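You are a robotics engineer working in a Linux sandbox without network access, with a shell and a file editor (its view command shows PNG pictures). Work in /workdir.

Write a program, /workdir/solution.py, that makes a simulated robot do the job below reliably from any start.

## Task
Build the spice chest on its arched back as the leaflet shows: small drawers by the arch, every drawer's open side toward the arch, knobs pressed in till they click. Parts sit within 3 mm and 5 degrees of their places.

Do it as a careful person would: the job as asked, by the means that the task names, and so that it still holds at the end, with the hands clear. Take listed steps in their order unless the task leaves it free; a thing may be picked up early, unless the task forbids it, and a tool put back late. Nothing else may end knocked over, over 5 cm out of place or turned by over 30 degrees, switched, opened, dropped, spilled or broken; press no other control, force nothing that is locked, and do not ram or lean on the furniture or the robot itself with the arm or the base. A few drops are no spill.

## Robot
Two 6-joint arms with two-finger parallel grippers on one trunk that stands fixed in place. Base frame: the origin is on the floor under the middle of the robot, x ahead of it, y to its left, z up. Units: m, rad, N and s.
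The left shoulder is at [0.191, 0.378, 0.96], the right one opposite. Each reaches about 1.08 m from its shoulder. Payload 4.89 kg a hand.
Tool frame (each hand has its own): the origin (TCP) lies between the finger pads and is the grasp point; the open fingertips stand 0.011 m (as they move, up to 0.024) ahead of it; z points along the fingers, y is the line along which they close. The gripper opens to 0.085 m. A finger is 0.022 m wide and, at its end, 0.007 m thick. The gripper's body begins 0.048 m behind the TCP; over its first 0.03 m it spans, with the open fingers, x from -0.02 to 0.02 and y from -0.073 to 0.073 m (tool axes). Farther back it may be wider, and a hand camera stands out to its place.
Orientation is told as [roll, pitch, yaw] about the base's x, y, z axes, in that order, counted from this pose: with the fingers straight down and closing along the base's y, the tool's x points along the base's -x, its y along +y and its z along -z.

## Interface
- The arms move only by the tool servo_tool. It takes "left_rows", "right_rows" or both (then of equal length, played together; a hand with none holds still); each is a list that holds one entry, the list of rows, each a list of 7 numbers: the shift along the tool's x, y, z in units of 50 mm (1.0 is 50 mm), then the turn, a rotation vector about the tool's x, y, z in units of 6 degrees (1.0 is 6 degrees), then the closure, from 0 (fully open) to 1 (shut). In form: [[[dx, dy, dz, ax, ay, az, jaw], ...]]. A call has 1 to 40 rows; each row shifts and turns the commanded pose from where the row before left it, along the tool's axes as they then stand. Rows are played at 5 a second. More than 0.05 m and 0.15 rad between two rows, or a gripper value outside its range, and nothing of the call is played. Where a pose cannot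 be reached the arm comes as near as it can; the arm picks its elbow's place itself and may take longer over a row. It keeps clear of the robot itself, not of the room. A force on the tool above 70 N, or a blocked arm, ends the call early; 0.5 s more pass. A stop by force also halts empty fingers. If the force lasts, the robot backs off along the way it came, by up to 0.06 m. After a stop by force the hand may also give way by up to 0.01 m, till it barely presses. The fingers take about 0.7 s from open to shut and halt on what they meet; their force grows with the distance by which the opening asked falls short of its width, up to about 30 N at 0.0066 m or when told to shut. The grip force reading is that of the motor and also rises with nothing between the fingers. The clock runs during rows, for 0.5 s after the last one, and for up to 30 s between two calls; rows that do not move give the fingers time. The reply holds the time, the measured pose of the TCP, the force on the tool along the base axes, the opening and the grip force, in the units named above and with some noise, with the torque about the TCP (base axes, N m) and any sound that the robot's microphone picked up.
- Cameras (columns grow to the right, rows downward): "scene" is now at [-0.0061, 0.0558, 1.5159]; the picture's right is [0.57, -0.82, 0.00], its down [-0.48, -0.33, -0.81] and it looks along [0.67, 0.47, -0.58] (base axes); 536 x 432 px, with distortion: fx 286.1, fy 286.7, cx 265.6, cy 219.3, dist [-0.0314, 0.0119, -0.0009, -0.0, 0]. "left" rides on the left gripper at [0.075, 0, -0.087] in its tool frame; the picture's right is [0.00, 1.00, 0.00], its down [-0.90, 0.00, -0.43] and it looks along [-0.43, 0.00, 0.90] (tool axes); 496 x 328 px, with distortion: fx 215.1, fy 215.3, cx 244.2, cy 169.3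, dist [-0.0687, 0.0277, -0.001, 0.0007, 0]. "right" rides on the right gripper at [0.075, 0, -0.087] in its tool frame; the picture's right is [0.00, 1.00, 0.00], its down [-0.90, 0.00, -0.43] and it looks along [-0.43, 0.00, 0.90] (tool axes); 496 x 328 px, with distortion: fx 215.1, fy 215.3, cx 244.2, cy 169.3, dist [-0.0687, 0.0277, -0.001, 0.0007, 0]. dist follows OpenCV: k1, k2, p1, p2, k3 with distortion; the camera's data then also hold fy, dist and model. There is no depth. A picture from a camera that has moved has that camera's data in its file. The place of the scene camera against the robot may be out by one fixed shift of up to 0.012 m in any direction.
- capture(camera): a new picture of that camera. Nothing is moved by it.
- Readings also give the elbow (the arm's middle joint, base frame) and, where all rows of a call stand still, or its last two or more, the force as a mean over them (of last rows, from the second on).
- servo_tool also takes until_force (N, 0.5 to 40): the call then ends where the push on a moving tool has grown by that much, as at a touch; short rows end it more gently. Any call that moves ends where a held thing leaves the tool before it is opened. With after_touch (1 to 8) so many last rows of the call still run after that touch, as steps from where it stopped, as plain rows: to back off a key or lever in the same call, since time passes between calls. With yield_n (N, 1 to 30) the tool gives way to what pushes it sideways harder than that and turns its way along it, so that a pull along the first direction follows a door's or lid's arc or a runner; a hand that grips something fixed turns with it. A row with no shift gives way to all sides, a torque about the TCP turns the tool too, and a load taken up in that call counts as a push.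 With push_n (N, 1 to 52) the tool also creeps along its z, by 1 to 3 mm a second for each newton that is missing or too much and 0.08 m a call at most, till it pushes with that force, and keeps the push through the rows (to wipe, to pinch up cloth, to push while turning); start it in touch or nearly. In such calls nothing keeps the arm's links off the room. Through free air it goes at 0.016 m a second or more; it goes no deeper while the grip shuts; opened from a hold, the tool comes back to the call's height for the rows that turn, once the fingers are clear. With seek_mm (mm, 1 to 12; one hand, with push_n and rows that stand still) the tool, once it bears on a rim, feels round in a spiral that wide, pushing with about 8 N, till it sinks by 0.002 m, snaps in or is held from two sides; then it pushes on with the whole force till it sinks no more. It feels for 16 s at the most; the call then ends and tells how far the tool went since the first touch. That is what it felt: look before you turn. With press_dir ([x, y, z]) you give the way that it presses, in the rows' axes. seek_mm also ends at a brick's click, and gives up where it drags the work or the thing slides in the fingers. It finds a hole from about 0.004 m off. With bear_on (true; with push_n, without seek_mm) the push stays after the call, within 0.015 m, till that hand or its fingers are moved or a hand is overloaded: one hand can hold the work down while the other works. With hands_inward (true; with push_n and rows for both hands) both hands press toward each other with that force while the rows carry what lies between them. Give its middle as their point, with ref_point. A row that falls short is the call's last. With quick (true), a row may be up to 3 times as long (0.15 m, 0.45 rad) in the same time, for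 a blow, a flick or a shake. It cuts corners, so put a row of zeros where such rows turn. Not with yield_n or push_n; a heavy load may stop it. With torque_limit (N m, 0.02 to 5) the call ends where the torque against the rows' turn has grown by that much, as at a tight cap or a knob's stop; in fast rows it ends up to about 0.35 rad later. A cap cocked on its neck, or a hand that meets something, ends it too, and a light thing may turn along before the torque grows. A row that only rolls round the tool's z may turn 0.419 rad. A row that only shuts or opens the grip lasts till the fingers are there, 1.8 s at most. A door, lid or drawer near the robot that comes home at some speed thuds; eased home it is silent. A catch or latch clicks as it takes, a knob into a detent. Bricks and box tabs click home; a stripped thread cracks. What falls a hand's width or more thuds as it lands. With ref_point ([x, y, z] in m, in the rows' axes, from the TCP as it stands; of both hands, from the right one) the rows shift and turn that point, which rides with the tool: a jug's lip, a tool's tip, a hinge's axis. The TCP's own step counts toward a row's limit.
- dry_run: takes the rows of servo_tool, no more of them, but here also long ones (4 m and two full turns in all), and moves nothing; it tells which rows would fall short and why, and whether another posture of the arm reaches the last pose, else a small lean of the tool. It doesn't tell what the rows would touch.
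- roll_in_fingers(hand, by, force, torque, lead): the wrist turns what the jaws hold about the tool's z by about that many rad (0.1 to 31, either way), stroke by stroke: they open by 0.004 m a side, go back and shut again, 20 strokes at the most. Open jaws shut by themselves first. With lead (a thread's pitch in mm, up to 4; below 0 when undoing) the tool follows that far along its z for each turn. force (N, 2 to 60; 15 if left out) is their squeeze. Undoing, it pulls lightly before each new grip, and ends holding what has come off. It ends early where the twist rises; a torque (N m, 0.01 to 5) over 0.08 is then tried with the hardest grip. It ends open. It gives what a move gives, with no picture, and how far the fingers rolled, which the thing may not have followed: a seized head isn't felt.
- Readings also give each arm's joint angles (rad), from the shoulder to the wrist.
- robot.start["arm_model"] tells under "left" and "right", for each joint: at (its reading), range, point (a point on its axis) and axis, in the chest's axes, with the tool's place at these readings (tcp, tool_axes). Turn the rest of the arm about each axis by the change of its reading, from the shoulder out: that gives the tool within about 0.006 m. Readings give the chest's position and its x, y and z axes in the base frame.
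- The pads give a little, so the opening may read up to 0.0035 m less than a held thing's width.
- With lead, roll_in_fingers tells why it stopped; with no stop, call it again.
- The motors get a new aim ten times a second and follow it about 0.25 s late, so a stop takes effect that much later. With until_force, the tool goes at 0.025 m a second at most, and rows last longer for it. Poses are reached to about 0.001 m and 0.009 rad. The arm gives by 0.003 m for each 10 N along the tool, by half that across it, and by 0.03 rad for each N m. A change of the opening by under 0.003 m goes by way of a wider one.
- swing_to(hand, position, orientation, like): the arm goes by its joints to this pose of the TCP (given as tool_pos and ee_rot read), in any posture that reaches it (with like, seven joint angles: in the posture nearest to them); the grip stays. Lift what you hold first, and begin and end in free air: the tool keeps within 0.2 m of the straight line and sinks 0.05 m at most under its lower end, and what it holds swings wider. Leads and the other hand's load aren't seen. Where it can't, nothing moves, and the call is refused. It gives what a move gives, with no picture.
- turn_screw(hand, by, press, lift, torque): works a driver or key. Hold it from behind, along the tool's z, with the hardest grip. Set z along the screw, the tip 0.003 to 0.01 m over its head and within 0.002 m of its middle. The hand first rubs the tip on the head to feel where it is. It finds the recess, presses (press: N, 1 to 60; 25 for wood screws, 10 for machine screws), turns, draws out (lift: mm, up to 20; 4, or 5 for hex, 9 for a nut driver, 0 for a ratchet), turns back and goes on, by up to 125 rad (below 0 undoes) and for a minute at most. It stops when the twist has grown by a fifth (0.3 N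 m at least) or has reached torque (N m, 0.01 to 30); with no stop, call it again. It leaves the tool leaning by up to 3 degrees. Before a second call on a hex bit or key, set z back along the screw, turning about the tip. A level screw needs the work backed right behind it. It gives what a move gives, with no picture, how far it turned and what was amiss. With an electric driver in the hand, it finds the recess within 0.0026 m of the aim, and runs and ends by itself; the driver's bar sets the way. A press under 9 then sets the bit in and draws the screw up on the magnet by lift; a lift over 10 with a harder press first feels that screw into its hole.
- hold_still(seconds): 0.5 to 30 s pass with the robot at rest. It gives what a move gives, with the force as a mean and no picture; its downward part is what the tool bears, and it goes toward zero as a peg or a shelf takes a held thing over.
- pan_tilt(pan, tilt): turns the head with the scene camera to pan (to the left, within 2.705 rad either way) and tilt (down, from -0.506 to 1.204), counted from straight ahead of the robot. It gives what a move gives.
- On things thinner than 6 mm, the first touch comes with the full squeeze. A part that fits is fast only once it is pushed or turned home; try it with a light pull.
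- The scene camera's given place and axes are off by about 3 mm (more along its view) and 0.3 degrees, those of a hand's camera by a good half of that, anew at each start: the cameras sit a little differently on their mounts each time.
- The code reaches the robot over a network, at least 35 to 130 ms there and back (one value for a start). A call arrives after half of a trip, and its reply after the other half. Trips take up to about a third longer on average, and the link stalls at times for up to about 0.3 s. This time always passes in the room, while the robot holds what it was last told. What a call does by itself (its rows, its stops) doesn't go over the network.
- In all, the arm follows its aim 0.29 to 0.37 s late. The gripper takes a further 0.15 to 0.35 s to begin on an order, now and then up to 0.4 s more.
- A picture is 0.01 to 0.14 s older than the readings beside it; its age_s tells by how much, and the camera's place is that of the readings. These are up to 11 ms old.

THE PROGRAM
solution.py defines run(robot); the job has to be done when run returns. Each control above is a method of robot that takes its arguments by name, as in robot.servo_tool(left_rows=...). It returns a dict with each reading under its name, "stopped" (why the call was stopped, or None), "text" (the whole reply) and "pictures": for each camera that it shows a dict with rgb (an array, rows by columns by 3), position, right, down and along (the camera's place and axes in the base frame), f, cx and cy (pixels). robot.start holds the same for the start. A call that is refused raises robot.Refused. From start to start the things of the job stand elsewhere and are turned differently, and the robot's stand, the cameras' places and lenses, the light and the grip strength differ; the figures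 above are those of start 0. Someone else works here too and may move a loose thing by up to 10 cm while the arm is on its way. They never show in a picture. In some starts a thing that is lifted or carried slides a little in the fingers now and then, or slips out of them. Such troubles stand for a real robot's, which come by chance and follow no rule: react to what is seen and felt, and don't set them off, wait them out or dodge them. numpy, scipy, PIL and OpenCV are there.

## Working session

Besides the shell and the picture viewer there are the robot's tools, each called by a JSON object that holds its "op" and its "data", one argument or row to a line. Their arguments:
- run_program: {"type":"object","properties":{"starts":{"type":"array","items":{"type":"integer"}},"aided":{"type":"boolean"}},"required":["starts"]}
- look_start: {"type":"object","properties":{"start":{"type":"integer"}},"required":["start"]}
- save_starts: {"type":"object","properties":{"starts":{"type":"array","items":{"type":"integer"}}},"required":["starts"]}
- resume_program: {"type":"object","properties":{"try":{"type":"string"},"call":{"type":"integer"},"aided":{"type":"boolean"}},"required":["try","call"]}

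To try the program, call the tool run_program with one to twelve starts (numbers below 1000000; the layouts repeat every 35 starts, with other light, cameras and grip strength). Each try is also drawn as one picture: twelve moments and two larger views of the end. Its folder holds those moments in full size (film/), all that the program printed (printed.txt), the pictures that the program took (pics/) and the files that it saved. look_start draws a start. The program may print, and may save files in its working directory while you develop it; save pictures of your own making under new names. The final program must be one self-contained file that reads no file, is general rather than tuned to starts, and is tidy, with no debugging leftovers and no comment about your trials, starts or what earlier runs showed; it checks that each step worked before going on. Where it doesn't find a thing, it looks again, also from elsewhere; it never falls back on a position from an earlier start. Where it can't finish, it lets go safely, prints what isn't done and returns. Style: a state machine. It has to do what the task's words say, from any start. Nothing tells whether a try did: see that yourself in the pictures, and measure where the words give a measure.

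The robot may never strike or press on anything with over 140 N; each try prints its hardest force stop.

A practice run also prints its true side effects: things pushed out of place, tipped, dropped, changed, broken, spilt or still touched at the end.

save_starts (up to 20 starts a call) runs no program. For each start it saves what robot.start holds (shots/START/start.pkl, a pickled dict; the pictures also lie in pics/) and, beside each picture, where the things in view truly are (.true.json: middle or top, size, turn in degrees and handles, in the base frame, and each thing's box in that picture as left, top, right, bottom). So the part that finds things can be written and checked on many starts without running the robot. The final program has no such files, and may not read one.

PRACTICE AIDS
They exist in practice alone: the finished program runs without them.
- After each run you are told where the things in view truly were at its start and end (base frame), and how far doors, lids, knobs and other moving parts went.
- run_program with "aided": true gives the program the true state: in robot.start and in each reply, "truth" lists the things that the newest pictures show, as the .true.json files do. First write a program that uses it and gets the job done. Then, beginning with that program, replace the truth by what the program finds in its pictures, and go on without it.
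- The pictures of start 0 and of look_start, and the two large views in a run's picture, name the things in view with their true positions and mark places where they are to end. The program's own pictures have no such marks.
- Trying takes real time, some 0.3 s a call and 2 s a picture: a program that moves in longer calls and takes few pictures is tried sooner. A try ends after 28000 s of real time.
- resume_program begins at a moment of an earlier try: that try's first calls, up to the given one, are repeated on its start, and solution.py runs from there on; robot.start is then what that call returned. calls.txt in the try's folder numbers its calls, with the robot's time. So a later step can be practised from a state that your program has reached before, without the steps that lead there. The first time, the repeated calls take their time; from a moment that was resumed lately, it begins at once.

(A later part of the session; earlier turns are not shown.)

```bash
cd /workdir && cat dev/src/50_* dev/src/60_* dev/src/65_*
```

```text
# --------------------------------------------------------------------------------------
# Fitting the parts' edges to pictures.
# --------------------------------------------------------------------------------------

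EDGE_NOISE = 1.0  # pixels
VIEW_SPREAD = np.diag(np.repeat([0.3 * MM, 0.001], 3))
MOUNT_SPREAD = np.diag(np.repeat([3 * MM, 0.005], 3))


def visible_edges(part, view, blockers):
    """The part's edge samples that show clearly: points, pixels, normals, inward signs."""
    edges = part.shape.edges_from(local(part.T, view.eye)) @ part.T[:3, :3].T
    points = edges[:, 0] + part.p
    uv = view.project(points)
    facing = np.einsum("nfk,nk->nf", edges[:, (2, 4)], unit(view.eye - points)) > 0
    faint = facing.all(1) & ((edges[:, 2] * edges[:, 4]).sum(1) > 0.8)
    keep = facing.any(1) & ~faint & (uv > 6).all(1) & (uv < view.size - 7).all(1)
    edges, points, uv, facing = edges[keep], points[keep], uv[keep], facing[keep]
    if not len(points):
        return points, uv, uv, np.zeros(0)
    along = view.project(points + MM * edges[:, 1]) - uv
    normal = unit(along)[:, ::-1] * (1, -1)
    across = view.project(points[:, None] + edges[:, (3, 5)]) - uv[:, None]
    breadth = np.einsum("nfk,nk->nf", across, normal) * facing
    sliver = ((np.abs(breadth) > 0.3) & (np.abs(breadth) < 2.2)).any(1)
    widest = breadth[np.arange(len(uv)), np.abs(breadth).argmax(1)]
    end_on = np.abs((edges[:, 1] * unit(view.eye - points)).sum(1)) > 0.95
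    blockers = list(blockers) + part.boxes * (part.shape is not KNOB)
    keep = ~sliver & ~end_on & (sample(view.free, uv) > 0.99) & ~hidden(view.eye, points, blockers)
    return points[keep], uv[keep], normal[keep], np.sign(widest[keep])


def find_edges(view, material, uv, normal, inward, reach):
    """How far along each normal the picture's edge lies, and how clear it is (0 to 1)."""
    steps = np.arange(-reach - 2, reach + 2.1, 0.5)
    line = uv[:, None] + steps[:, None] * normal[:, None]
    aside = 0.6 * normal[:, None, ::-1] * (1, -1)
    profile = sum(sample(view.linear, line + s * aside, cv2.INTER_CUBIC) for s in (-1, 1)) / 2
    slope = norm(profile[:, 2:] - profile[:, :-2])
    level = np.maximum(profile, 0) + 0.004
    contrast = norm((level[:, 6:] - level[:, :-6]) / (level[:, 6:] + level[:, :-6]))
    before, here, after = slope[:, 1:-3], slope[:, 2:-2], slope[:, 3:-1]
    behind = line[:, 3:-3] + 2 * (inward[:, None] * normal)[:, None]
    wood = sample(view.maps[material], behind)
    clear = ramp(contrast, 0.07, 0.35) * (0.25 + 0.75 * wood) * ((here >= before) & (here > after))
    best = np.arange(len(uv)), (clear * np.exp(-0.5 * (steps[3:-3] / reach) ** 2)).argmax(1)
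    bend = np.minimum(before[best] - 2 * here[best] + after[best], -1e-9)
    return steps[3:-3][best[1]] + np.clip(0.25 * (before[best] - after[best]) / bend, -0.5, 0.5), clear[best]


def small_motion(v):
    return pose(v[:3], turn(v[3:]))


def fit(loose, views, fixed=(), blockers=(), reaches=(5, 3, 1.5, 1.5), calibrate=()):
    """Moves parts till their edges lie on those in the pictures.

    `loose` maps each part to how far it may be off. `fixed` parts steady the pictures and
    their carriers. The cameras of the arms in `calibrate` are refitted as well.
    """
    parts = list(loose) + list(fixed)
    spreads = {**loose, **dict.fromkeys(views, VIEW_SPREAD), **dict.fromkeys(calibrate, MOUNT_SPREAD)}
    column = {thing: np.arange(6 * i, 6 * i + 6) for i, thing in enumerate(spreads)}
    total = np.zeros(6 * len(spreads))
    for reach in reaches:
        terms = []
        for view, part in itertools.product(views, parts):
            points, uv, normal, inward = visible_edges(part, view, [*blockers, *boxes_of(parts, part)])
            if len(points) < 4:
                continue
            q = local(view.T, points)
            pull = np.einsum("nak,nk->na", view.pixels(q[:, None] + 1e-5 * np.eye(3)) - uv[:, None], normal) / 1e-5
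            slopes = dict.fromkeys((view, view.arm), -np.hstack([pull, np.cross(q, pull)]))
            pull = pull @ view.T[:3, :3].T
            for body in loose.keys() & {part, part.carrier}:
                slopes[body] = np.hstack([pull, np.cross(points - body.p, pull)])
            things = [thing for thing in slopes if thing in column]
            terms.append((np.concatenate([column[thing] for thing in things]),
                          np.hstack([slopes[thing] @ spreads[thing] for thing in things]),
                          *find_edges(view, part.shape.material, uv, normal, inward, reach)))
        change = np.zeros(len(total))
        for scale in (1, 0.5, 0.3, 0.25):
            H, b = np.eye(len(total)), -total
            for own, J, offset, clear in terms:
                weight = clear / (1 + ((J @ change[own] - offset) / (scale * reach)) ** 2) ** 2 / EDGE_NOISE ** 2
                H[np.ix_(own, own)] += (J.T * weight) @ J
                b[own] += J.T @ (weight * offset)
            change = np.linalg.solve(H, b)
        for part in loose:
            total[column[part]] += change[column[part]]
            part.T = pose(part.p) @ small_motion(loose[part] @ change[column[part]]) @ pose(-part.p) @ part.T
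        for arm in calibrate:
            total[column[arm]] += change[column[arm]]
            arm.mount = arm.mount @ small_motion(MOUNT_SPREAD @ change[column[arm]])


class Support(namedtuple("Support", "share count")):
    """The share of a part's visible edge samples that the pictures bear out, and their number."""

    @property
    def score(self):
        return (self.share - 0.45) * self.count


def support(part, views, blockers=()):
    hits = []
    for view in views:
        points, uv, normal, inward = visible_edges(part, view, blockers)
        if len(points):
            offset, clear = find_edges(view, part.shape.material, uv, normal, inward, 1.5)
            hits += list(ramp(clear, 0, 0.5) * ramp(-np.abs(offset), -1.5, -0.5))
    return Support(float(sum(hits) / (len(hits) + 3)), len(hits))


def on_bench(shift=0.02, lift=1.5 * MM, tilt=0.004):
    """How far a part that stands on something level may be off."""
    return np.diag([shift, shift, lift, tilt, tilt, 10 * shift])


def anyhow():
    """How far a part that lies or leans in any way may be off."""
    return on_bench(0.02, 0.02, 0.2)


def in_hand(arm):
    """How far a part between two flat pads may be off."""
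    R = arm.T[:3, :3]
    return block_diag(R, R) @ np.diag([3 * MM, 0.4 * MM, 3 * MM, 0.01, 0.05, 0.008])


# --------------------------------------------------------------------------------------
# The bench: what is known of the things on it, and moving the arms among them.
# --------------------------------------------------------------------------------------

ROOM = 12 * MM  # kept free around a travelling hand and its load


class Trouble(Exception):
    """A step did not work out."""


class Bench:
    def __init__(self, rig):
        self.rig = rig
        self.frame = np.eye(4)  # on the table top amid the kit, with x away from the robot
        self.parts = []  # all that was found, be it loose, in a hand or built in
        self.rack = []  # its box, once it is known
        self.outline = np.zeros((0, 3))  # points that are known to lie over the table
        self.unseen = []  # boxes over what has not been looked at yet

    @property
    def back(self):
        return next((part for part in self.parts if part.shape is BACK), None)

    @property
    def z(self):
        return self.frame[2, 3]

    @property
    def missing(self):
        return KIT - Counter(part.shape for part in self.parts)

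    @property
    def built(self):
        return self.carried_by(self.back) if self.back else []

    def loose(self, *shapes):
        return [part for part in self.carried_by(None) if part.shape in shapes]

    def carried_by(self, carrier):
        return [part for part in self.parts if part.carrier is carrier]

    def others(self, *parts):
        return boxes_of(self.parts, *parts)

    def add(self, part):
        self.parts.append(part)
        self.outline = np.vstack([self.outline, corners(part.boxes[:1])])

    @property
    def extent(self):
        """The least and the greatest x and y, in the bench's frame, at which things were seen."""
        points = local(self.frame, np.vstack([self.outline, self.frame[:3, 3]]))[:, :2]
        return points.min(0), points.max(0)

    def on_table(self, points, margin):
        (low, high), points = self.extent, local(self.frame, points)[:, :2]
        return (points > low + margin).all() and (points < high - margin).all()

    def surroundings(self):
        """The table, the rack, and fences behind and beside the kit, where other things stand."""
        high = self.extent[1]
        fences = [(pose((0.1, 0, -0.05)), np.array([0.33, 1.2, 0.05])),
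                  (pose((high[0] + 0.185, 0, 0)), np.array([0.1, 1.2, 0.3])),
                  (pose((0, max(high[1], 0.35) + 0.35, 0)), np.array([1, 0.1, 1]))]
        return moved_boxes(self.frame, fences) + self.rack + self.unseen

    def obstacles(self, arm, but=()):
        return self.surroundings() + self.others(*self.carried_by(arm), *but)

    def body(self, arm, T):
        """The arm and its load with the tool at T; an empty hand is as open as it was told to be."""
        load = [Part(part.shape, T @ part.offset) for part in self.carried_by(arm)]
        return arm.boxes(T, arm.width if load else OPEN * (1 - arm.jaw)) + boxes_of(load)

    def route(self, arm, goal):
        """Waypoints to the goal that keep clear of everything, or None."""
        if clearance(self.body(arm, goal), arm.other.boxes()) < ROOM:
            return None
        start, obstacles = arm.T, self.obstacles(arm) + arm.other.boxes()
        ends = [(T[:3, 3], clearance(self.body(arm, T), obstacles) - MM) for T in (start, goal)]

        def free(T):
            needed = min(ROOM, *(room + 0.3 * max(0, norm(T[:3, 3] - p) - 0.06) for p, room in ends))
            return arm.reaches(T, 0, 0.88) and clearance(self.body(arm, T), obstacles) > needed

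        def clear(A, B):
            return all(map(free, arm.line(A, B, 0.025)))

        def around(T):
            inward, away = -direction(arm.bearing(T[:3, 3])), direction(heading((T - arm.other.T)[:3, 3]))
            top = max(start[2, 3], goal[2, 3]) - T[2, 3]
            shifts = [UP * (top + lift) + inward * by
                      for lift, by in ((0, 0), (0.04, 0), (0, 0.1), (0.1, 0), (0.1, 0.15), (0.2, 0), (0.25, 0.2))]
            shifts += [0.1 * away, 0.12 * (away + inward), 0.1 * (away + UP), -0.1 * T[:3, 2]]
            return [T] + [arm.within_reach(shifted(T, shift)) for shift in shifts]

        if clear(start, goal):
            return [goal]
        ways = itertools.product([T for T in around(start) if clear(start, T)],
                                 [T for T in around(goal) if clear(T, goal)], [goal])
        ways = sorted(ways, key=lambda way: norm(np.diff([T[:3, 3] for T in (start, *way)], axis=0)).sum())
        return next((way for way in ways if clear(*way[:2])), None)

    def follow(self, arm, goal, rest=0):
        """Takes the hand to the goal if there is a free way, and tells whether there was."""
        route = self.route(arm, goal)
        step = 0.03 if self.carried_by(arm) else 0.045
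        if route and (arm.move(*route, step=step, rest=rest) or norm(arm.T[:3, 3] - goal[:3, 3]) > 0.015):
            raise Trouble(f"the {arm.name} arm was stopped on its way")
        return bool(route)

    def attain(self, arm, goal, rest=0):
        """Like `follow`, but empty hands draw back first if they have to."""
        if self.follow(arm, goal, rest):
            return True
        for hand in (arm.other, arm, arm.other):
            if not self.carried_by(hand) and self.park(hand) and self.follow(arm, goal, rest):
                return True
        return False

    def go(self, arm, goal, rest=0):
        if not self.attain(arm, goal, rest):
            raise Trouble(f"there is no free way for the {arm.name} arm")

    def park(self, arm):
        """Takes the hand to its own side, if it can; one with a load stays over the table."""
        point = apply(self.frame, (-0.05, 0.3 if arm is self.rig.left else -0.42, 0.2))
        goal = pose(point, turn(UP * arm.bearing(point)) @ FINGERS_DOWN)
        if not self.carried_by(arm):
            goal = at_height(pose(arm.base - 0.45 * goal[:3, 0], goal[:3, :3]), self.z + 0.3)
        return norm(goal[:3, 3] - arm.T[:3, 3]) < 0.02 or self.follow(arm, arm.within_reach(goal))

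    def vantages(self, arm, target, distance, azimuths, elevation, avoid=()):
        """Free poses that have the target in view, first those that are most like the one asked for."""
        avoid = list(avoid) + (arm.other.boxes() if self.carried_by(arm.other) else [])
        obstacles = self.obstacles(arm) + avoid
        blockers = [(T, half) for T, half in self.others() + avoid if (np.abs(local(T, target)) > half).any()]
        changes = itertools.product(np.arange(-8, 9) * 0.25, (0, -0.15, 0.15, -0.35, 0.35, -0.6), (1, 1.3, 1.7))
        for aside, steeper, farther in sorted(changes, key=lambda c: abs(c[0]) + 2 * abs(c[1]) + 1.5 * c[2]):
            for azimuth in azimuths:
                T = arm.looking(target, distance * farther, azimuth + aside, elevation + steeper)
                if (arm.reaches(T, 0.015) and not hidden((T @ CAMERA)[:3, 3], [target], blockers)[0]
                        and clearance(arm.boxes(T, OPEN), obstacles) > 1.5 * ROOM):
                    yield T

    def look(self, arm, *sight, **more):
        """Takes an open hand's camera to a vantage. Gives its view in a list, which may be empty."""
        for T in itertools.islice(self.vantages(arm, *sight, **more), 0, 16, 5):
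            arm.set_jaw(OPEN)
            if self.attain(arm, T, rest=1):
                return [self.rig.view(arm)]
        return []

    def look_round(self, target, distance, askew):
        """Views of the target from three sides."""
        arm, views = self.free_arm(target), []
        if norm((arm.other.T[:3, 3] - target)[:2]) < 0.2:
            self.park(arm.other)
        for azimuth, elevation in ((-0.7, 0.9), (0, 1.25), (0.7, 0.9)):
            views += self.look(arm, target, distance, [arm.bearing(target) + azimuth + askew], elevation)
        return views

    def nearest_arm(self, point):
        return min(self.rig.arms, key=lambda arm: norm(arm.base - point))

    def free_arm(self, point):
        arm = self.nearest_arm(point)
        return arm.other if self.carried_by(arm) else arm


# --------------------------------------------------------------------------------------
# Guessing the pose of a box-like part that lies anyhow, from its straight edges.
# --------------------------------------------------------------------------------------

BOX_EDGES = np.array([pair for pair in itertools.combinations(range(8), 2) if pair[0] ^ pair[1] in (1, 2, 4)])
SLANTS = 12


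def spaced(ends, count):
    """Points spread evenly between pairs of ends."""
    t = (np.arange(count)[:, None] + 0.5) / count
    return ends[..., :1, :] * (1 - t) + ends[..., 1:, :] * t


def slant(ends):
    run = ends[..., 1, :] - ends[..., 0, :]
    return np.arctan2(run[..., 1], run[..., 0]) * SLANTS / np.pi


class Sketch:
    """The straight edges of one material in a picture that no known part accounts for."""

    def __init__(self, view, material, known):
        self.view, wood = view, view.maps[material]
        ends = [np.zeros((0, 2, 2))]
        for image in (16 * np.sqrt(view.rgb[..., 0]), 16 * np.sqrt(view.rgb[..., 2]), 120 * wood):
            large = cv2.resize(image.astype(np.uint8), None, fx=2, fy=2, interpolation=cv2.INTER_CUBIC)
            lines = cv2.createLineSegmentDetector(cv2.LSD_REFINE_STD, 0.6, 0.6, 1.0).detect(large)[0]
            if lines is not None:
                ends.append(lines.reshape(-1, 2, 2) / 2 - 0.25)
        ends = np.vstack(ends)
        unexplained = view.free * cv2.dilate(wood, np.ones((5, 5)))
        for part in known:
            for u, v in visible_edges(part, view, boxes_of(known, part))[1]:
                cv2.circle(unexplained, (round(u), round(v)), 2, 0, -1)
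        self.ends = ends[(norm(ends[:, 1] - ends[:, 0]) > 9) & (sample(unexplained, spaced(ends, 9)).mean(1) > 0.4)]
        drawn = np.ones((SLANTS,) + wood.shape, np.uint8)
        for (a, b), k in zip(self.ends.round().astype(int).tolist(), np.floor(slant(self.ends)).astype(int)):
            cv2.line(drawn[k % SLANTS], a, b, 0)
            cv2.line(drawn[(k + 1) % SLANTS], a, b, 0)
        self.distance = np.minimum([cv2.distanceTransform(layer, cv2.DIST_L2, 3) for layer in drawn], 99)

    def bears_out(self, ends, blur):
        """The share of each line, given by its ends' pixels, that runs along an edge of the sketch."""
        u, v = np.moveaxis(np.clip(spaced(ends, 5).round().astype(int), 0, self.view.size - 1), -1, 0)
        return np.exp(-0.5 * (self.distance[slant(ends).round().astype(int)[..., None] % SLANTS, v, u] / blur) ** 2).mean(-1)


def lines_in_space(sketches, centre, radius, floor, count):
    """The ends of the straight edges on which the sketches agree best."""
    lines = [np.zeros((0, 2, 3))]
    for a, b in itertools.permutations([sketch for sketch in sketches if len(sketch.ends)], 2):
        rays, others = a.view.rays(a.ends), b.view.rays(b.ends)
        normals = np.cross(others[:, 0], others[:, 1])
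        depths = normals @ (b.view.eye - a.view.eye) / (rays @ normals.T + 1e-12)
        ends = (a.view.eye + depths.transpose(2, 0, 1)[..., None] * rays).reshape(-1, 2, 3)
        within = (norm(ends[..., :2] - centre[:2]) < radius) & (np.abs(ends[..., 2] - floor - 0.095) < 0.1)
        ends = ends[within.all(1) & (np.abs(norm(ends[:, 1] - ends[:, 0]) - 0.11) < 0.095)]
        lines.append(ends[b.bears_out(b.view.project(ends), 1.2) > 0.5])
    lines = np.vstack(lines)
    agreed = sum(sketch.bears_out(sketch.view.project(lines), 1.2) ** 2 for sketch in sketches)
    lines, best = lines[np.argsort(-agreed - 8 * np.minimum(norm(lines[:, 1] - lines[:, 0]), 0.06))], []
    while len(lines) and len(best) < count:
        a, b = lines[0]
        best.append((a, b))
        lines = lines[norm(np.cross(lines - a, unit(b - a))).max(1) > 3 * MM]
    return best


def boxes_along(a, b, half):
    """Poses of a box with these half sizes that has one of its edges along the line from a to b."""
    way, length = unit(b - a), norm(b - a)
    rolls = Rotation.from_rotvec(np.outer(np.arange(60) * np.pi / 30, way)).as_matrix() @ axes(way, UP + 1e-3)
    for k, side, end in itertools.product(range(3), (1, -1), (1, 0, -1)):
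        own = np.roll(half, -k - 1)
        if own[2] > max(0.02, length / 2 - 4 * MM):
            poses = np.tile(np.eye(4), (len(rolls), 1, 1))
            poses[:, :3, :3] = np.roll(rolls, k + 1, 2)
            poses[:, :3, 3] = (a + b) / 2 + rolls @ (own[0], side * own[1], end * (own[2] - length / 2))
            yield from poses


def match_box(shape, views, centre, radius, floor, count, known):
    """The likeliest poses of a part that may lie or lean in any way."""
    sketches = [Sketch(view, shape.material, known) for view in views]
    lines = lines_in_space(sketches, centre, radius, floor, 30)
    poses = np.reshape([T for a, b in lines for T in boxes_along(a, b, shape.half)], (-1, 4, 4))
    poses = poses[poses[:, 2, 3] - np.abs(poses[:, 2, :3]) @ shape.half > floor - 6 * MM]
    points = poses[:, None, :3, 3] + (SIGNS * shape.half) @ poses[:, :3, :3].transpose(0, 2, 1)
    faces = SIGNS[BOX_EDGES].mean(1)
    score = np.zeros(len(poses))
    for sketch in sketches:
        uv = sketch.view.project(points)
        eye = np.einsum("nk,nka->na", sketch.view.eye - poses[:, :3, 3], poses[:, :3, :3])
        weight = (faces * eye[:, None] > shape.half).any(2) * np.sqrt((faces == 0) @ shape.half)
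        wood = sample(sketch.view.maps[shape.material], 0.65 * uv + 0.35 * uv.mean(1, keepdims=True)).mean(1)
        score += wood * (weight * sketch.bears_out(uv[:, BOX_EDGES], 2.5)).sum(1) / (weight.sum(1) + 1e-9)
    best = []
    for T in poses[np.argsort(-score)[:400]]:
        alike = any(norm(D[:3, 3]) < 0.012 and np.abs(D.diagonal()).min() > 0.97 for D in (inv(T) @ B for B in best))
        if len(best) < count and not alike and clearance([(T, shape.half)], boxes_of(known)) > -8 * MM:
            best.append(T)
    return best
```

```bash
cd /workdir && cat dev/src/70_*
```

```text
# --------------------------------------------------------------------------------------
# Finding the parts.
# --------------------------------------------------------------------------------------

LONG_BOARDS = (PLAIN, GROOVED, SHELF)
FAMILIES = ((BACK,), LONG_BOARDS, (SIDE,), (DIVIDER,), (WIDE,), (SMALL,), (BLOCK,), (KNOB,))
LOOK_ALIKE = {SIDE: (0, np.pi), GROOVED: (0, np.pi), SHELF: (0, np.pi), SMALL: (0, QUARTER)}
STANDING_KNOB = pose((0, 0, 15 * MM))
SUNK_KNOB = pose((0, 0, 15 * MM - STEM_LENGTH))
LYING_KNOB = pose((0, 0, 8 * MM), turn(X * np.radians(76)))  # with its stem toward +y
UPTURNED_KNOB = pose((0, 0, 15 * MM), turn(X * np.pi))
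SURE, FOUND, LOST = 0.75, 0.6, 0.4  # shares of support
CERTAIN = 5  # evidence, in edge samples
SEATED = 2 * MM  # a part that seems to stand no higher than this is home
RISEN = 7 * MM  # more than a bevel can deceive by


class Plane:
    """A level square of the room, as the pictures show it from above."""

    def __init__(self, centre, radius, z, cell=2 * MM):
        ticks = np.arange(-radius, radius, cell, dtype=np.float32)
        x, y = np.meshgrid(float(centre[0]) + ticks, float(centre[1]) + ticks)
        self.points, self.cell, self.z = np.stack([x, y, np.full_like(x, z)], -1), cell, z

    def seen(self, view):
        """Each cell's pixel, and how much this picture counts there."""
        uv = view.project(self.points).astype(np.float32)
        return uv, (sample(view.free, uv) > 0.99) / norm(self.points - view.eye).astype(np.float32) ** 2

    def vacant(self, boxes):
        """1 where none of the boxes stands at this height."""
        mask = np.ones(self.points.shape[:2], np.uint8)
        for points in (corners([box]) for box in boxes):
            if points[:, 2].max() > self.z - 8 * MM:
                cells = (points[:, :2] - self.points[0, 0, :2]) / self.cell
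                cv2.fillConvexPoly(mask, cv2.convexHull(cells.round().astype(np.int32)), 0)
        return mask


def match_outline(shape, views, centre, radius, z, count, taken):
    """The likeliest poses of an upright part whose frame is at height z, by its upper rim."""
    edges = shape.edges[shape.edges[:, 2, 2] > 0.9]
    rim, outward = edges[:, 0], edges[:, 4]
    extent = norm(rim[:, :2]).max()
    plane = Plane(centre, radius + extent + 0.01, z + rim[0, 2])
    angles = np.arange(8, dtype=np.float32) * np.float32(np.pi / 8)
    edge, wood, seen = 0, 0, 0.2
    for view in views:
        uv, weight = plane.seen(view)
        image = cv2.GaussianBlur(np.log(sample(view.rgb, uv) + 20), (0, 0), 0.6)
        gx, gy = cv2.Sobel(image, -1, 1, 0), cv2.Sobel(image, -1, 0, 1)
        straight, slanted = (gx * gx - gy * gy).sum(2), 2 * (gx * gy).sum(2)
        lines = (np.sqrt(np.maximum(straight * np.cos(2 * a) + slanted * np.sin(2 * a), 0)) for a in angles)
        edge = edge + np.stack([cv2.dilate(ramp(line, 0.3, 1.2), np.ones((2, 2))) for line in lines]) * weight
        wood, seen = wood + sample(view.maps[shape.material], uv) * weight, seen + weight
    edge, wood = (edge / seen).reshape(8, -1), wood / seen * plane.vacant(taken)
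    near = norm(plane.points[..., :2] - centre[:2]) < radius
    start, wood = np.flatnonzero((cv2.dilate(wood, np.ones((7, 7))) > 0.5) & near), wood.ravel()
    order = np.argsort(np.arange(len(rim)) * 0.618 % 1)[:72]
    found = []
    for yaw in np.arange(0, 2 * np.pi if shape is BACK else np.pi, min(0.1, 4 * MM / extent)):
        points, normals = rim @ turn(UP * yaw).T, outward @ turn(UP * yaw).T
        on, inside = (np.round(p[:, :2] / plane.cell).astype(int) @ (1, len(near))
                      for p in (points, points - 4 * MM * normals))
        bins = np.round(np.arctan2(normals[:, 1], normals[:, 0]) / angles[1]).astype(int) % 8
        cells, score = start, np.zeros(len(start))
        for batch, keep in zip(np.split(order, (14, 30)), (1500, 300, 25)):
            score = score + sum(edge[bins[i], cells + on[i]] * wood[cells + inside[i]] for i in batch)
            best = np.argsort(-score)[:keep]
            cells, score = cells[best], score[best]
        found += [(s / len(order), cell, yaw) for s, cell in zip(score, cells)]
    poses = []
    for score, cell, yaw in sorted(found, reverse=True):
        x, y, _ = plane.points.reshape(-1, 3)[cell]
        if score < 0.2 or len(poses) == count:
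            break
        if all(norm(T[:2, 3] - (x, y)) > 0.02 for T in poses):
            poses.append(flat_pose(x, y, z, yaw))
    return poses


def match_heads(views, centre, radius, z, count, taken):
    """The middles of round walnut patches at height z."""
    plane = Plane(centre, radius, z)
    wood, seen = 0, 0.2
    for view in views:
        uv, weight = plane.seen(view)
        wood, seen = wood + sample(view.maps["walnut"], uv) * weight, seen + weight
    wood = (wood / seen) ** 2
    blob = (cv2.GaussianBlur(wood, (0, 0), 2.5) - cv2.GaussianBlur(wood, (0, 0), 8)) * plane.vacant(taken)
    peaks = (blob == cv2.dilate(blob, np.ones((11, 11)))) & (blob > 0.22)
    points = plane.points[peaks][np.argsort(-blob[peaks])]
    return points[np.any([~hidden(view.eye, points, taken) for view in views], 0)][:count]


def knob_guesses(bench, views, centre, radius, count):
    """Poses in which a knob may stand or lie, on the table or on top of something."""
    taken = bench.others()
    solid = boxes_of(part for part in bench.parts if part.shape is not KNOB) + bench.rack
    floors = {0, 2 * BLOCK.half[2]} | (set() if bench.unseen else {BACK_THICKNESS, RACK_HEIGHT, BACK_THICKNESS + DEPTH})
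    for floor, rest in itertools.product(floors, (STANDING_KNOB, SUNK_KNOB, LYING_KNOB, UPTURNED_KNOB)):
        if floor < 0.02 and rest is SUNK_KNOB:
            continue
        head = apply(rest, UP * KNOB_HEAD)
        for point in match_heads(views, centre, radius, bench.z + floor + head[2], count, taken):
            borne = hidden(point, [point - UP * (head[2] + 4 * MM)], solid)[0]
            if borne or not floor or (rest is SUNK_KNOB and bench.missing[BLOCK] and not bench.unseen):
                yield flat_pose(*point[:2], bench.z + floor) @ shifted(rest, -head * (1, 1, 0))


def guesses(bench, shape, views, centre, radius, count):
    """Poses in which a part of this shape may be, each with how far it may be off."""
    if shape is KNOB:
        return [(T, on_bench(0.02, 0.5 * MM)) for T in knob_guesses(bench, views, centre, radius, count)]
    height = BACK_THICKNESS if shape is BACK else shape.half[2] + RACK_FLOOR * (shape in BOARDS)
    upright = match_outline(shape, views, centre, radius, bench.z + height, count, bench.others())
    found = [(T, on_bench(0.02, 0.2 * MM, 0.002)) for T in upright]
    if shape in BOARDS + DRAWERS and not bench.unseen:
        found += [(T, anyhow()) for T in match_box(shape, views, centre, radius, bench.z, 2 * count, bench.parts)]
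    return found


def closest(views, point, count=4):
    """The views that show this point best."""
    def cost(view):
        shown = sample(view.free, view.project(point + 0.03 * SIGNS)).mean()
        return norm(view.eye - point) / (shown + 0.05)

    return sorted(views, key=cost)[:count]


def is_lying_knob(shape, T):
    return shape is KNOB and abs(T[2, 2]) < 0.5


def match_silhouette(poses, views):
    """Of these poses of a knob, each shifted about, the one whose outline best parts walnut from all else."""
    shifts = np.array([(x, y, 0) for x, y in itertools.product(np.arange(-5, 6) * 1.5 * MM, repeat=2)])
    scores = np.zeros((len(poses), len(shifts)))
    for (score, T), view, side in itertools.product(zip(scores, poses), views, (1, -1)):
        edges = KNOB.edges_from(local(T, view.eye))
        points = apply(T, edges[:, 0] + 0.2 * side * edges[:, 3]) + shifts[:, None]
        score += side * sample(view.maps["walnut"], view.project(points)).mean(1)
    best = np.unravel_index(scores.argmax(), scores.shape)
    return shifted(poses[best[0]], shifts[best[1]])


def near_misses(shape, T, views):
    """T itself, and poses whose edges are easily mistaken for those at T."""
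    if is_lying_knob(shape, T):
        middle = apply(T, UP * KNOB_HEAD / 2)
        return [T, match_silhouette([turned_about(T, middle, UP * yaw) for yaw in np.arange(24) * np.pi / 12], views)]
    if shape in LONG_BOARDS:
        return [T @ pose(X * shift * MM) for shift in (0, -3, 3, -6, 6)]
    return [T]


def best_match(shape, poses, spread, views, blockers, reaches=(3, 1.5)):
    """The part that fits best, starting from each of these poses, and its support."""
    parts = [Part(shape, T) for T in poses]
    for part in parts:
        fit({part: spread}, views, blockers=blockers, reaches=reaches)
    return max(((part, support(part, views, blockers)) for part in parts), key=lambda pair: pair[1].score)


def best_spin(shape, T, spread, views, blockers):
    """A part of this shape near T, turned the way that fits best, and its support."""
    T = T if T[2, 2] > 0 or shape is KNOB else T @ FLIPS[2]
    poses = [spun(near, spin) for near in near_misses(shape, T, views) for spin in LOOK_ALIKE.get(shape, (0,))]
    return best_match(shape, poses, spread, views, blockers)


def identify(bench, views, centre, radius):
    """Adds to the bench the missing parts that the views show near the centre."""
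    for family in FAMILIES:
        shapes = [shape for shape in family for _ in range(bench.missing[shape])]
        if not shapes:
            continue
        rated, blockers = [], bench.others() + bench.rack
        for T, spread in guesses(bench, shapes[0], closest(views, centre), centre, radius, len(shapes) + 2):
            rough, near = Part(shapes[0], T), closest(views, T[:3, 3])
            fit({rough: spread}, near, blockers=blockers, reaches=() if KNOB in family else (5, 2.5))
            if sum(sample(view.free, view.project(corners(rough.boxes))).mean() for view in near) > 1.7:
                kinds = {shape: best_spin(shape, rough.T, spread, near, blockers) for shape in set(shapes)}
                rated.append((*max(kinds.values(), key=lambda pair: pair[1].score), kinds))
        found = {}
        for part, seen, kinds in sorted(rated, key=lambda entry: -entry[1].score):
            if seen.share > FOUND and seen.score > 10 and not overlaps(part, bench.parts + list(found)):
                found[part] = [kinds[shape] for shape in shapes]
        table = list(found.values())
        scores = np.reshape([[seen.score for _, seen in row] for row in table], (-1, len(shapes)))
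        for row, column in zip(*linear_sum_assignment(-scores)):
            part = table[row][column][0]
            bench.add(part)
            orient(part, closest(views, part.p), bench.others(part) + bench.rack)


def overlaps(part, parts):
    for other in parts:
        allowed = 12 * MM if (part.shape is KNOB) != (other.shape is KNOB) else 7 * MM
        if clearance(part.boxes[:1], other.boxes[:1]) < -allowed:
            return True
    return False


def hollowness(drawer, side, view, blockers):
    """Evidence, from -1 to 1, that this long face is open: its rim and the inner walls differ in shade."""
    half, sight = drawer.shape.half, local(drawer.T, view.eye)
    spots = np.array(list(itertools.product(np.linspace(-1, 1, 31) * (half[0] - 2 * MM), [side * half[1]],
                                            np.arange(-26, 31, 2) * MM)))
    rays, points = spots - sight, apply(drawer.T, spots)
    zone = ((np.sign(rays) * (half - 4 * MM) - spots) / rays).argmin(1)
    zone[(zone == 0) & (rays[:, 0] > 0)] = 3
    inset = np.minimum(half[0] - np.abs(spots[:, 0]), (half[2] - spots[:, 2]) / 2.4)
    zone[inset < 6 * MM], zone[inset < 2.5 * MM] = -1, 4
    uv = view.project(points)
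    zone[(sample(view.free, uv) < 0.99) | hidden(view.eye, points, blockers)] = -1
    shades = [np.median(np.log(sample(view.rgb, uv)[zone == k, 1] + 6)) for k in range(5) if (zone == k).sum() > 8]
    if len(shades) < 2:
        return 0.0
    level = ramp(-unit(sight)[2], -0.75, -0.6)  # seen steeply, an open face may well look shut
    weight = ramp(side * unit(sight)[1], 0.3, 0.7) * ramp(-norm(sight), -0.45, -0.25) * max(level, 0.08)
    return weight * np.clip((np.ptp(shades) - 0.28 - 0.17 * level) / 0.15, -1, 1)


def orient(part, views, blockers):
    """Turns the part's frame the way round that its grooves, holes and open side show. Tells whether it did."""
    if part.shape not in WRONG_FLIPS:
        return False
    for i, flip in enumerate(FLIPS):
        trial = Part(part.shape, part.T @ flip)
        part.evidence[i] += support(trial, views, blockers).score
        if part.shape in DRAWERS:
            part.evidence[i] += 20 * sum(side * hollowness(trial, side, view, blockers)
                                         for view in views for side in (1, -1))
    if part.certainty >= 0:
        return False
    best = max(WRONG_FLIPS[part.shape], key=lambda i: part.evidence[i] + FLIPS[i][2, 2])
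    part.T, part.evidence = part.T @ FLIPS[best], part.evidence[np.arange(4) ^ best]
    return True


def review(bench, views):
    """Forgets the loose parts that the views show to be gone, and gives them."""
    gone = []
    for part in bench.loose(*BOARDS, *DRAWERS, BLOCK, KNOB):
        trial, blockers = Part(part.shape, part.T), bench.others(part) + bench.rack
        near = [view for view in closest(views, part.p) if norm(view.eye - part.p) < 0.42]
        if support(trial, near, blockers).count > 60:
            fit({trial: on_bench(3 * MM)}, near, blockers=blockers, reaches=(3, 1.5))
            if support(trial, near, blockers).share < LOST:
                bench.parts.remove(part)
                gone.append(part)
    return gone


def best_fit(part, poses, spread, views, blockers):
    """The support and the pose of the best fit from these poses; the first is kept unless another is clearly better."""
    best, seen = best_match(part.shape, poses[:1], spread, views, blockers, (2.5, 1.5))
    to_beat = seen.score + 3 + 0.02 * seen.count

    def consider(starts, reaches):
        nonlocal best, seen, to_beat
        other, other_seen = best_match(part.shape, starts, spread, views, blockers, reaches)
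        if other_seen.score > to_beat:
            best, seen, to_beat = other, other_seen, other_seen.score

    for T in poses:
        consider([T], (7, 3.5, 1.5))
        if seen.share > SURE:
            break
    consider(near_misses(part.shape, best.T, views), (3, 1.5))
    return seen, best.T


def fit_in_hand(bench, part, views):
    """Fits a held part, which may have slid or swung between the pads. Gives its support."""
    arm = part.carrier
    slides = itertools.product((0, -0.012, 0.012), (0, 0.01), (0, -0.1, 0.1, -0.22, 0.22))
    poses = [arm.T @ pose((x, 0, z), turn(Y * pitch)) @ part.offset for x, z, pitch in slides]
    seen, T = best_fit(part, poses[:1] if part.shape is KNOB else poses, in_hand(arm), views, bench.others(part))
    if seen.share > LOST:
        part.T = T
    return seen


def fit_chest(bench, views, loose=None, reaches=(6, 3, 1.5, 1.5)):
    """Fits the chest as far as it is built, and these parts with it. Gives its support."""
    back, loose = bench.back, loose or {}
    back.T = flat_pose(*back.p[:2], bench.z + BACK_THICKNESS, heading(back.T[:3, 0]))
    fixed = [part for part in bench.built if part not in loose]
    fit({**loose, back: on_bench(4 * MM, 0.3 * MM, 0.001)}, views, fixed, bench.others(back, *fixed, *loose), reaches)
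    shares, counts = np.array([support(part, views, bench.others(part)) for part in [back] + fixed]).T
    return Support(shares @ counts / (counts.sum() + 1), counts.sum())


def find_chest(bench, views):
    """Fits the chest where it was, or wherever it has been moved to. Gives its support."""
    back, rated = bench.back, []
    for T in [back.T] + match_outline(BACK, views, back.p, 0.15, back.p[2], 3, []):
        back.T = T
        rated.append((fit_chest(bench, views), back.T))
    seen, back.T = max(rated, key=lambda pair: max(pair[0].share, LOST))
    return seen


def stands_proud(bench, part, place, views):
    """How far a part that was built in stands above its place, or None if it is not there."""
    home = min(place_poses(bench.back.T, place), key=lambda T: norm(rotvec(inv(T) @ part.T)))
    ends = part.shape.half * [(-1, 0, 1), (1, 0, 1)]
    poses = [shifted(home, UP * height) for height in np.arange(0, place.entry, 8 * MM)]
    if part.shape.half[0] > 0.05:
        poses += [home @ pose(UP * ends[1, 0] * abs(pitch), turn(Y * pitch)) for pitch in np.linspace(-0.42, 0.42, 8)]
    seen, T = best_fit(part, poses, on_bench(2 * MM, 2 * MM, 0.015), views, bench.others(part))
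    off = local(home, apply(T, ends)) - ends
    if seen.share < 0.8 * LOST or norm(off.mean(0)[:2]) > 4 * MM or np.ptp(off[:, 2]) > 0.02:
        return None
    high = off[:, 2].max()
    part.T = T if high > SEATED else home
    return high
```

```bash
cd /workdir && cat dev/src/80_*
```

```text
# --------------------------------------------------------------------------------------
# Choosing grasps, free spots and the place of work.
# --------------------------------------------------------------------------------------

# T: the tool's pose in the part's frame; play: by how much the width may differ
Hold = namedtuple("Hold", "T width depth cost play")
Grip = namedtuple("Grip", "part arm hold")
SLACK = 18 * MM  # by which the fingers open wider than a part
STAND_OFF = 0.04  # from where a hand takes a last look at a part
# What the fingers take up beside the outer boards, in the chest's frame.
FINGER_ROOM = [(pose(UP * DEPTH), np.array(half)) for half in ((0.133, 0.04, 0.03), (0.04, 0.095, 0.03))]


def holds_about(pad, approach, closing, width, depth, tilts, cost=0.0, play=2 * MM):
    """Holds with the pads' middles at `pad` and the hand leaning about the line of closing."""
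    holds = []
    for tilt, sign in itertools.product({*tilts, *(-t for t in tilts)}, (1, -1)):
        z = turn(closing * tilt) @ approach
        T = pose(pad + z * (depth / 2 - fingertip(width)), axes(z, sign * closing))
        holds.append(Hold(T, width, depth, cost + abs(tilt), play))
    return holds


@functools.lru_cache(maxsize=None)
def building_holds(shape):
    """Holds from above, with which the part can go into its place."""
    if shape is KNOB:
        holds = [hold for a in np.arange(16) * np.pi / 16
                 for depth, tilts in ((14 * MM, (0, 0.19, 0.38, 0.57)), (9 * MM, (0.8, 0.95, 1.1)))
                 for hold in holds_about(UP * KNOB_HEAD, -UP, direction(a), 20.5 * MM, depth, tilts)]
        return holds + [hold._replace(T=hold.T @ pose(X * aside * MM), cost=hold.cost + 0.6)
                        for hold in holds if hold.cost < 0.4 for aside in (5.5, -5.5)]
    depth = 12 * MM if shape in DRAWERS else 28 * MM
    pad = UP * (DEPTH - depth) / 2
    return [hold for closing in ((Y, X) if shape is SMALL else (Y,))
            for hold in holds_about(pad, -UP, closing, 2 * shape.half @ closing, depth, np.arange(5) * 0.14)]


@functools.lru_cache(maxsize=None)
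def any_holds(shape):
    """Holds from all sides, for a part that cannot be taken from above."""
    holds = list(building_holds(shape))
    if shape is KNOB:
        for a, (rest, height, tilts) in itertools.product(np.arange(8) * np.pi / 8, (
                (LYING_KNOB, 7 * MM, (0, 0.12)), (LYING_KNOB, 10 * MM, (0.2, 0.4)), (UPTURNED_KNOB, 21 * MM, (0.7, 0.9)))):
            width = 15 * MM if rest is UPTURNED_KNOB else (20 + 10 * np.sin(a)) * MM
            pad = np.array([0, -7 * MM * np.cos(a) ** 4 * (rest is LYING_KNOB), height])
            for shift in (0, 6 * MM, -6 * MM):
                holds += [hold._replace(T=inv(rest) @ hold.T @ pose(X * shift)) for hold in holds_about(
                    pad, -UP, direction(a), width, 8 * MM, tilts, 30 * width + 100 * abs(shift), 8 * MM)]
        return holds
    for (closing, axis, along), sign in itertools.product(itertools.permutations(np.eye(3)), (1, -1)):
        width, through, span = 2 * shape.half @ closing, 2 * shape.half @ axis, max(0, shape.half @ along - 12 * MM)
        if width < OPEN - 0.01:
            shifts = np.linspace(-span, span, 1 + 2 * int(np.ceil(span / 0.03)))
            for depth, shift in itertools.product({min(through - 2 * MM, 18 * MM), min(through - 4 * MM, 10 * MM)}, shifts):
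                pad = along * shift - sign * axis * (through - depth) / 2
                holds += holds_about(pad, sign * axis, closing, width, depth, (0, 0.3, 0.6), 0.5 + 3 * abs(shift) - 20 * depth)
    return holds


def opening(hold):
    return min(OPEN, hold.width + SLACK)


def backed_off(T, by):
    return T @ pose((0, 0, -by))


def release_height(shape, offset, width):
    """How far above home a part is let go: the fingers cannot follow a drawer into the chest."""
    if shape not in DRAWERS:
        return 0.0
    return DEPTH / 2 + 2 * MM - local(offset, corners(hand_boxes(round(width, 3))))[:, 2].min()


def usable(bench, grip, T, rise=0.025):
    """Whether the hand can come and go with this grip on the part at T, and lift it by `rise`."""
    part, arm, hold = grip
    tool = T @ hold.T
    poses = [tool, backed_off(tool, hold.depth + 8 * MM), shifted(tool, UP * rise)]
    if not all(arm.reaches(at, 0.006) for at in poses):
        return False
    obstacles = bench.obstacles(arm, [part])
    return all(clearance(arm.boxes(at, width), obstacles, 0.01) > 1.2 * MM
               for at, width in zip([tool] + poses, (hold.width, opening(hold), opening(hold), hold.width)))


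def awkwardness(bench, arm, tool):
    """Grows with a stretched arm, a wound-up wrist, and a hand that juts toward the far side."""
    spare, spin, _ = arm.posture(tool)
    outward = tool[:3, :3].T @ bench.frame[:3, 0]
    return 4 * max(0, 0.03 - spare) + 0.3 * max(0, abs(spin) - 2.5) + 0.03 * (outward[0] + abs(outward[1]))


def grips(bench, part, holds, attempt=0):
    """The grips with which the part can be taken as it lies, the easiest first; later attempts vary the order."""
    def cost(grip):
        effort = grip.hold.cost + awkwardness(bench, grip.arm, part.T @ grip.hold.T)
        return effort + 0.6 * norm(grip.arm.base - part.p) + 0.1 * max(0, attempt - 1) * chance.random()

    chance = np.random.default_rng(attempt)
    downward = [hold for hold in holds if (part.T @ hold.T)[2, 2] < -0.1]
    options = [Grip(part, arm, hold) for arm in bench.rig.arms for hold in downward]
    return (grip for grip in sorted(options, key=cost) if usable(bench, grip, part.T))


def best_goal(bench, grip, goals, height=0.0, rise=0.025):
    """The easiest of the goals over which the part can be let go at this height, or None."""
    goals = sorted(goals, key=lambda T: awkwardness(bench, grip.arm, T @ grip.hold.T))
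    return next((T for T in goals if usable(bench, grip, shifted(T, UP * height), rise)), None)


def goal_in_chest(bench, grip, place):
    """The pose in which the part can be put into its place with this grip, or None."""
    part, _, hold = grip
    height = release_height(part.shape, inv(hold.T), hold.width) + MM
    if abs(hold.T[0, 3]) > 0.03 or hold.T[2, 2] > -0.3 or hold.play > 3 * MM or height > 0.04:
        return None
    return best_goal(bench, grip, place_poses(bench.back.T, place), height, place.entry + 0.016 - height)


def goal_on_table(bench, grip, spots):
    """The pose in which the part can be left on the first of these spots that will do, or None."""
    heights = (0, 8 * MM) if grip.part.shape is KNOB else (0,)
    goals = (best_goal(bench, grip, poses, height) for poses in spots for height in heights)
    return next((goal for goal in goals if goal is not None), None)


def swept(hold):
    """The room that a hand takes up as it comes to this hold, in the part's frame."""
    stages = ((0, hold.width), (0, opening(hold)), (hold.depth + STAND_OFF, opening(hold)))
    return [box for by, width in stages for box in moved_boxes(backed_off(hold.T, by), hand_boxes(round(width, 3)))]


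def meeting_poses(bench, left, right):
    """Poses over the table for a part that the left and the right hand hold in these ways."""
    left, right = (backed_off(hold.T, 0.25)[:3, 3] for hold in (left, right))
    between = axes(-UP, Y) @ axes(1e-6 - left - right, left - right).T
    for height, x, pitch, roll, yaw in itertools.product(
            (0.17, 0.25), (-0.08, -0.14), (-0.5, 0, -1, -1.5), (0, 0.5, -0.5), (0, 0.5, -0.5)):
        yield bench.frame @ pose((x, 0, height), turn(UP * yaw) @ turn(X * roll) @ turn(Y * pitch) @ between)


def handover(bench, grip, place):
    """Where to hold the part up, and the grip with which the other hand takes it to its place; or None."""
    part, giver, hold = grip
    taken = swept(hold)
    for other in sorted(building_holds(part.shape), key=lambda other: other.cost) if part.shape is not KNOB else ():
        onward = Grip(part, giver.other, other)
        if clearance(taken, swept(other), 0.01) < 6 * MM or goal_in_chest(bench, onward, place) is None:
            continue
        for T in meeting_poses(bench, *((hold, other) if giver is bench.rig.left else (other, hold))):
            if all(arm.reaches(backed_off(T @ own.T, by), 0.02) for _, arm, own in (grip, onward) for by in (0, 0.07)):
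                a, b = (arm.boxes(T @ own.T, opening(own)) for _, arm, own in (grip, onward))
                if min(clearance(a[-LINKS:], b), clearance(a, b[-LINKS:]),
                       clearance(a + b + Part(part.shape, T).boxes, bench.obstacles(giver, [part]))) > 2 * ROOM:
                    return T, onward
    return None


def fingertips_over(bench, arm, point):
    """A free pose with the closed fingertips a little above the point, or None."""
    for lean, spin in itertools.product((0, 0.2, 0.4), (0, 0.8, -0.8, 1.6)):
        R = turn(UP * arm.bearing(point)) @ turn(-Y * lean) @ turn(UP * spin) @ FINGERS_DOWN
        over = shifted(backed_off(pose(point, R), fingertip(0)), UP * 0.015)
        if arm.reaches(over) and clearance(arm.boxes(shifted(over, -UP * 0.008), 0), bench.obstacles(arm)) > 0:
            return over
    return None


def free_spots(bench, part, avoid=()):
    """Spots of the table with room for the part and a hand, the handiest first, each as its resting poses."""
    taken = bench.others(part) + bench.rack + list(avoid)
    size = np.array([part.shape.half[1], part.shape.half[0], 0.1])
    arm, spots, chosen = bench.nearest_arm(part.p), [], []
    for x, y in itertools.product(np.arange(-0.12, 0.2, 0.02), np.arange(-0.6, 0.5, 0.02)):
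        T = bench.frame @ pose((x, y, 0))
        if bench.on_table(corners([(T, size)]), 0.04 if part.shape is KNOB else -0.02):
            room = clearance([(T, size)], taken, 0.07)
            if room > 0.02:
                spots.append((abs(norm(T[:3, 3] - arm.base) - 0.7) + 0.2 * norm(T[:3, 3] - part.p) - 5 * room, T))
    for _, T in sorted(spots, key=lambda spot: spot[0]):
        if len(chosen) < 6 and all(norm(T[:3, 3] - other[:3, 3]) > 0.05 for other in chosen):
            chosen.append(T)
    return [resting_poses(part.shape, spot) for spot in chosen]


def resting_poses(shape, spot):
    """Ways to leave a part on a spot from which it is easy to take again."""
    if shape is KNOB:
        rests = [STANDING_KNOB] + [flat_pose(0, 0, 0, yaw - QUARTER) @ LYING_KNOB for yaw in (0, 0.6, -0.6)]
        return [spun(spot @ rest, roll) for rest in rests for roll in np.arange(16) * np.pi / 8]
    yaws = np.arange(4) * QUARTER if shape is SMALL else (QUARTER, -QUARTER)
    return [spot @ flat_pose(0, 0, shape.half[2], yaw) for yaw in yaws]


def shortfall(bench, back_pose):
    """By how much the arms fall short of building at ease on a back that lies here."""
    worst = 0.0
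    for place in LEAFLET:
        over = pose(apply(back_pose, (place.x, place.y, DEPTH + place.entry + 0.02)), FINGERS_DOWN)
        wanted = 0.025 if place.shape in BOARDS else -0.025
        for arm in {bench.nearest_arm(part.p) for part in bench.loose(place.shape)}:
            worst = max(worst, wanted - arm.posture(over)[0])
    return worst


def work_place(bench):
    """Where the back should lie to be within reach, the room needed for that, and the parts in the way."""
    back = bench.back
    fixed = bench.rack + boxes_of(bench.loose(*BOARDS, BLOCK))
    options = []
    for x, y in itertools.product(np.arange(-16, 4) * 0.015, np.arange(-10, 11) * 0.015):
        shift = bench.frame[:3, :3] @ (x, y, 0)
        goal = shifted(back.T, shift)
        way = [Part(BACK, shifted(back.T, shift * t)).boxes[0] for t in (1, 0.75, 0.5, 0.25)]
        room = moved_boxes(goal, FINGER_ROOM)

        def hinders(boxes):
            return (clearance(way, boxes) < min(0.007, clearance(back.boxes, boxes) - MM)
                    or clearance(room, boxes) < (0.01 if shift.any() else 0.003))

        if not shift.any() or (bench.on_table(corners(way[:1]), -0.03) and not hinders(fixed)):
            in_the_way = [part for part in bench.loose(*DRAWERS, KNOB)
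                          if clearance(way[:1], part.boxes) < (0.02 if shift.any() else 0.012) or hinders(part.boxes)]
            cramped = max(0, 0.035 - clearance(way[:1], fixed)) + hinders(fixed)
            cost = 20 * (shortfall(bench, goal) + cramped) + 0.4 * len(in_the_way) + norm(shift)
            options.append((cost + 0.2 * shift.any(), goal, way + room, in_the_way))
    return min(options, key=lambda option: option[0])[1:]
```

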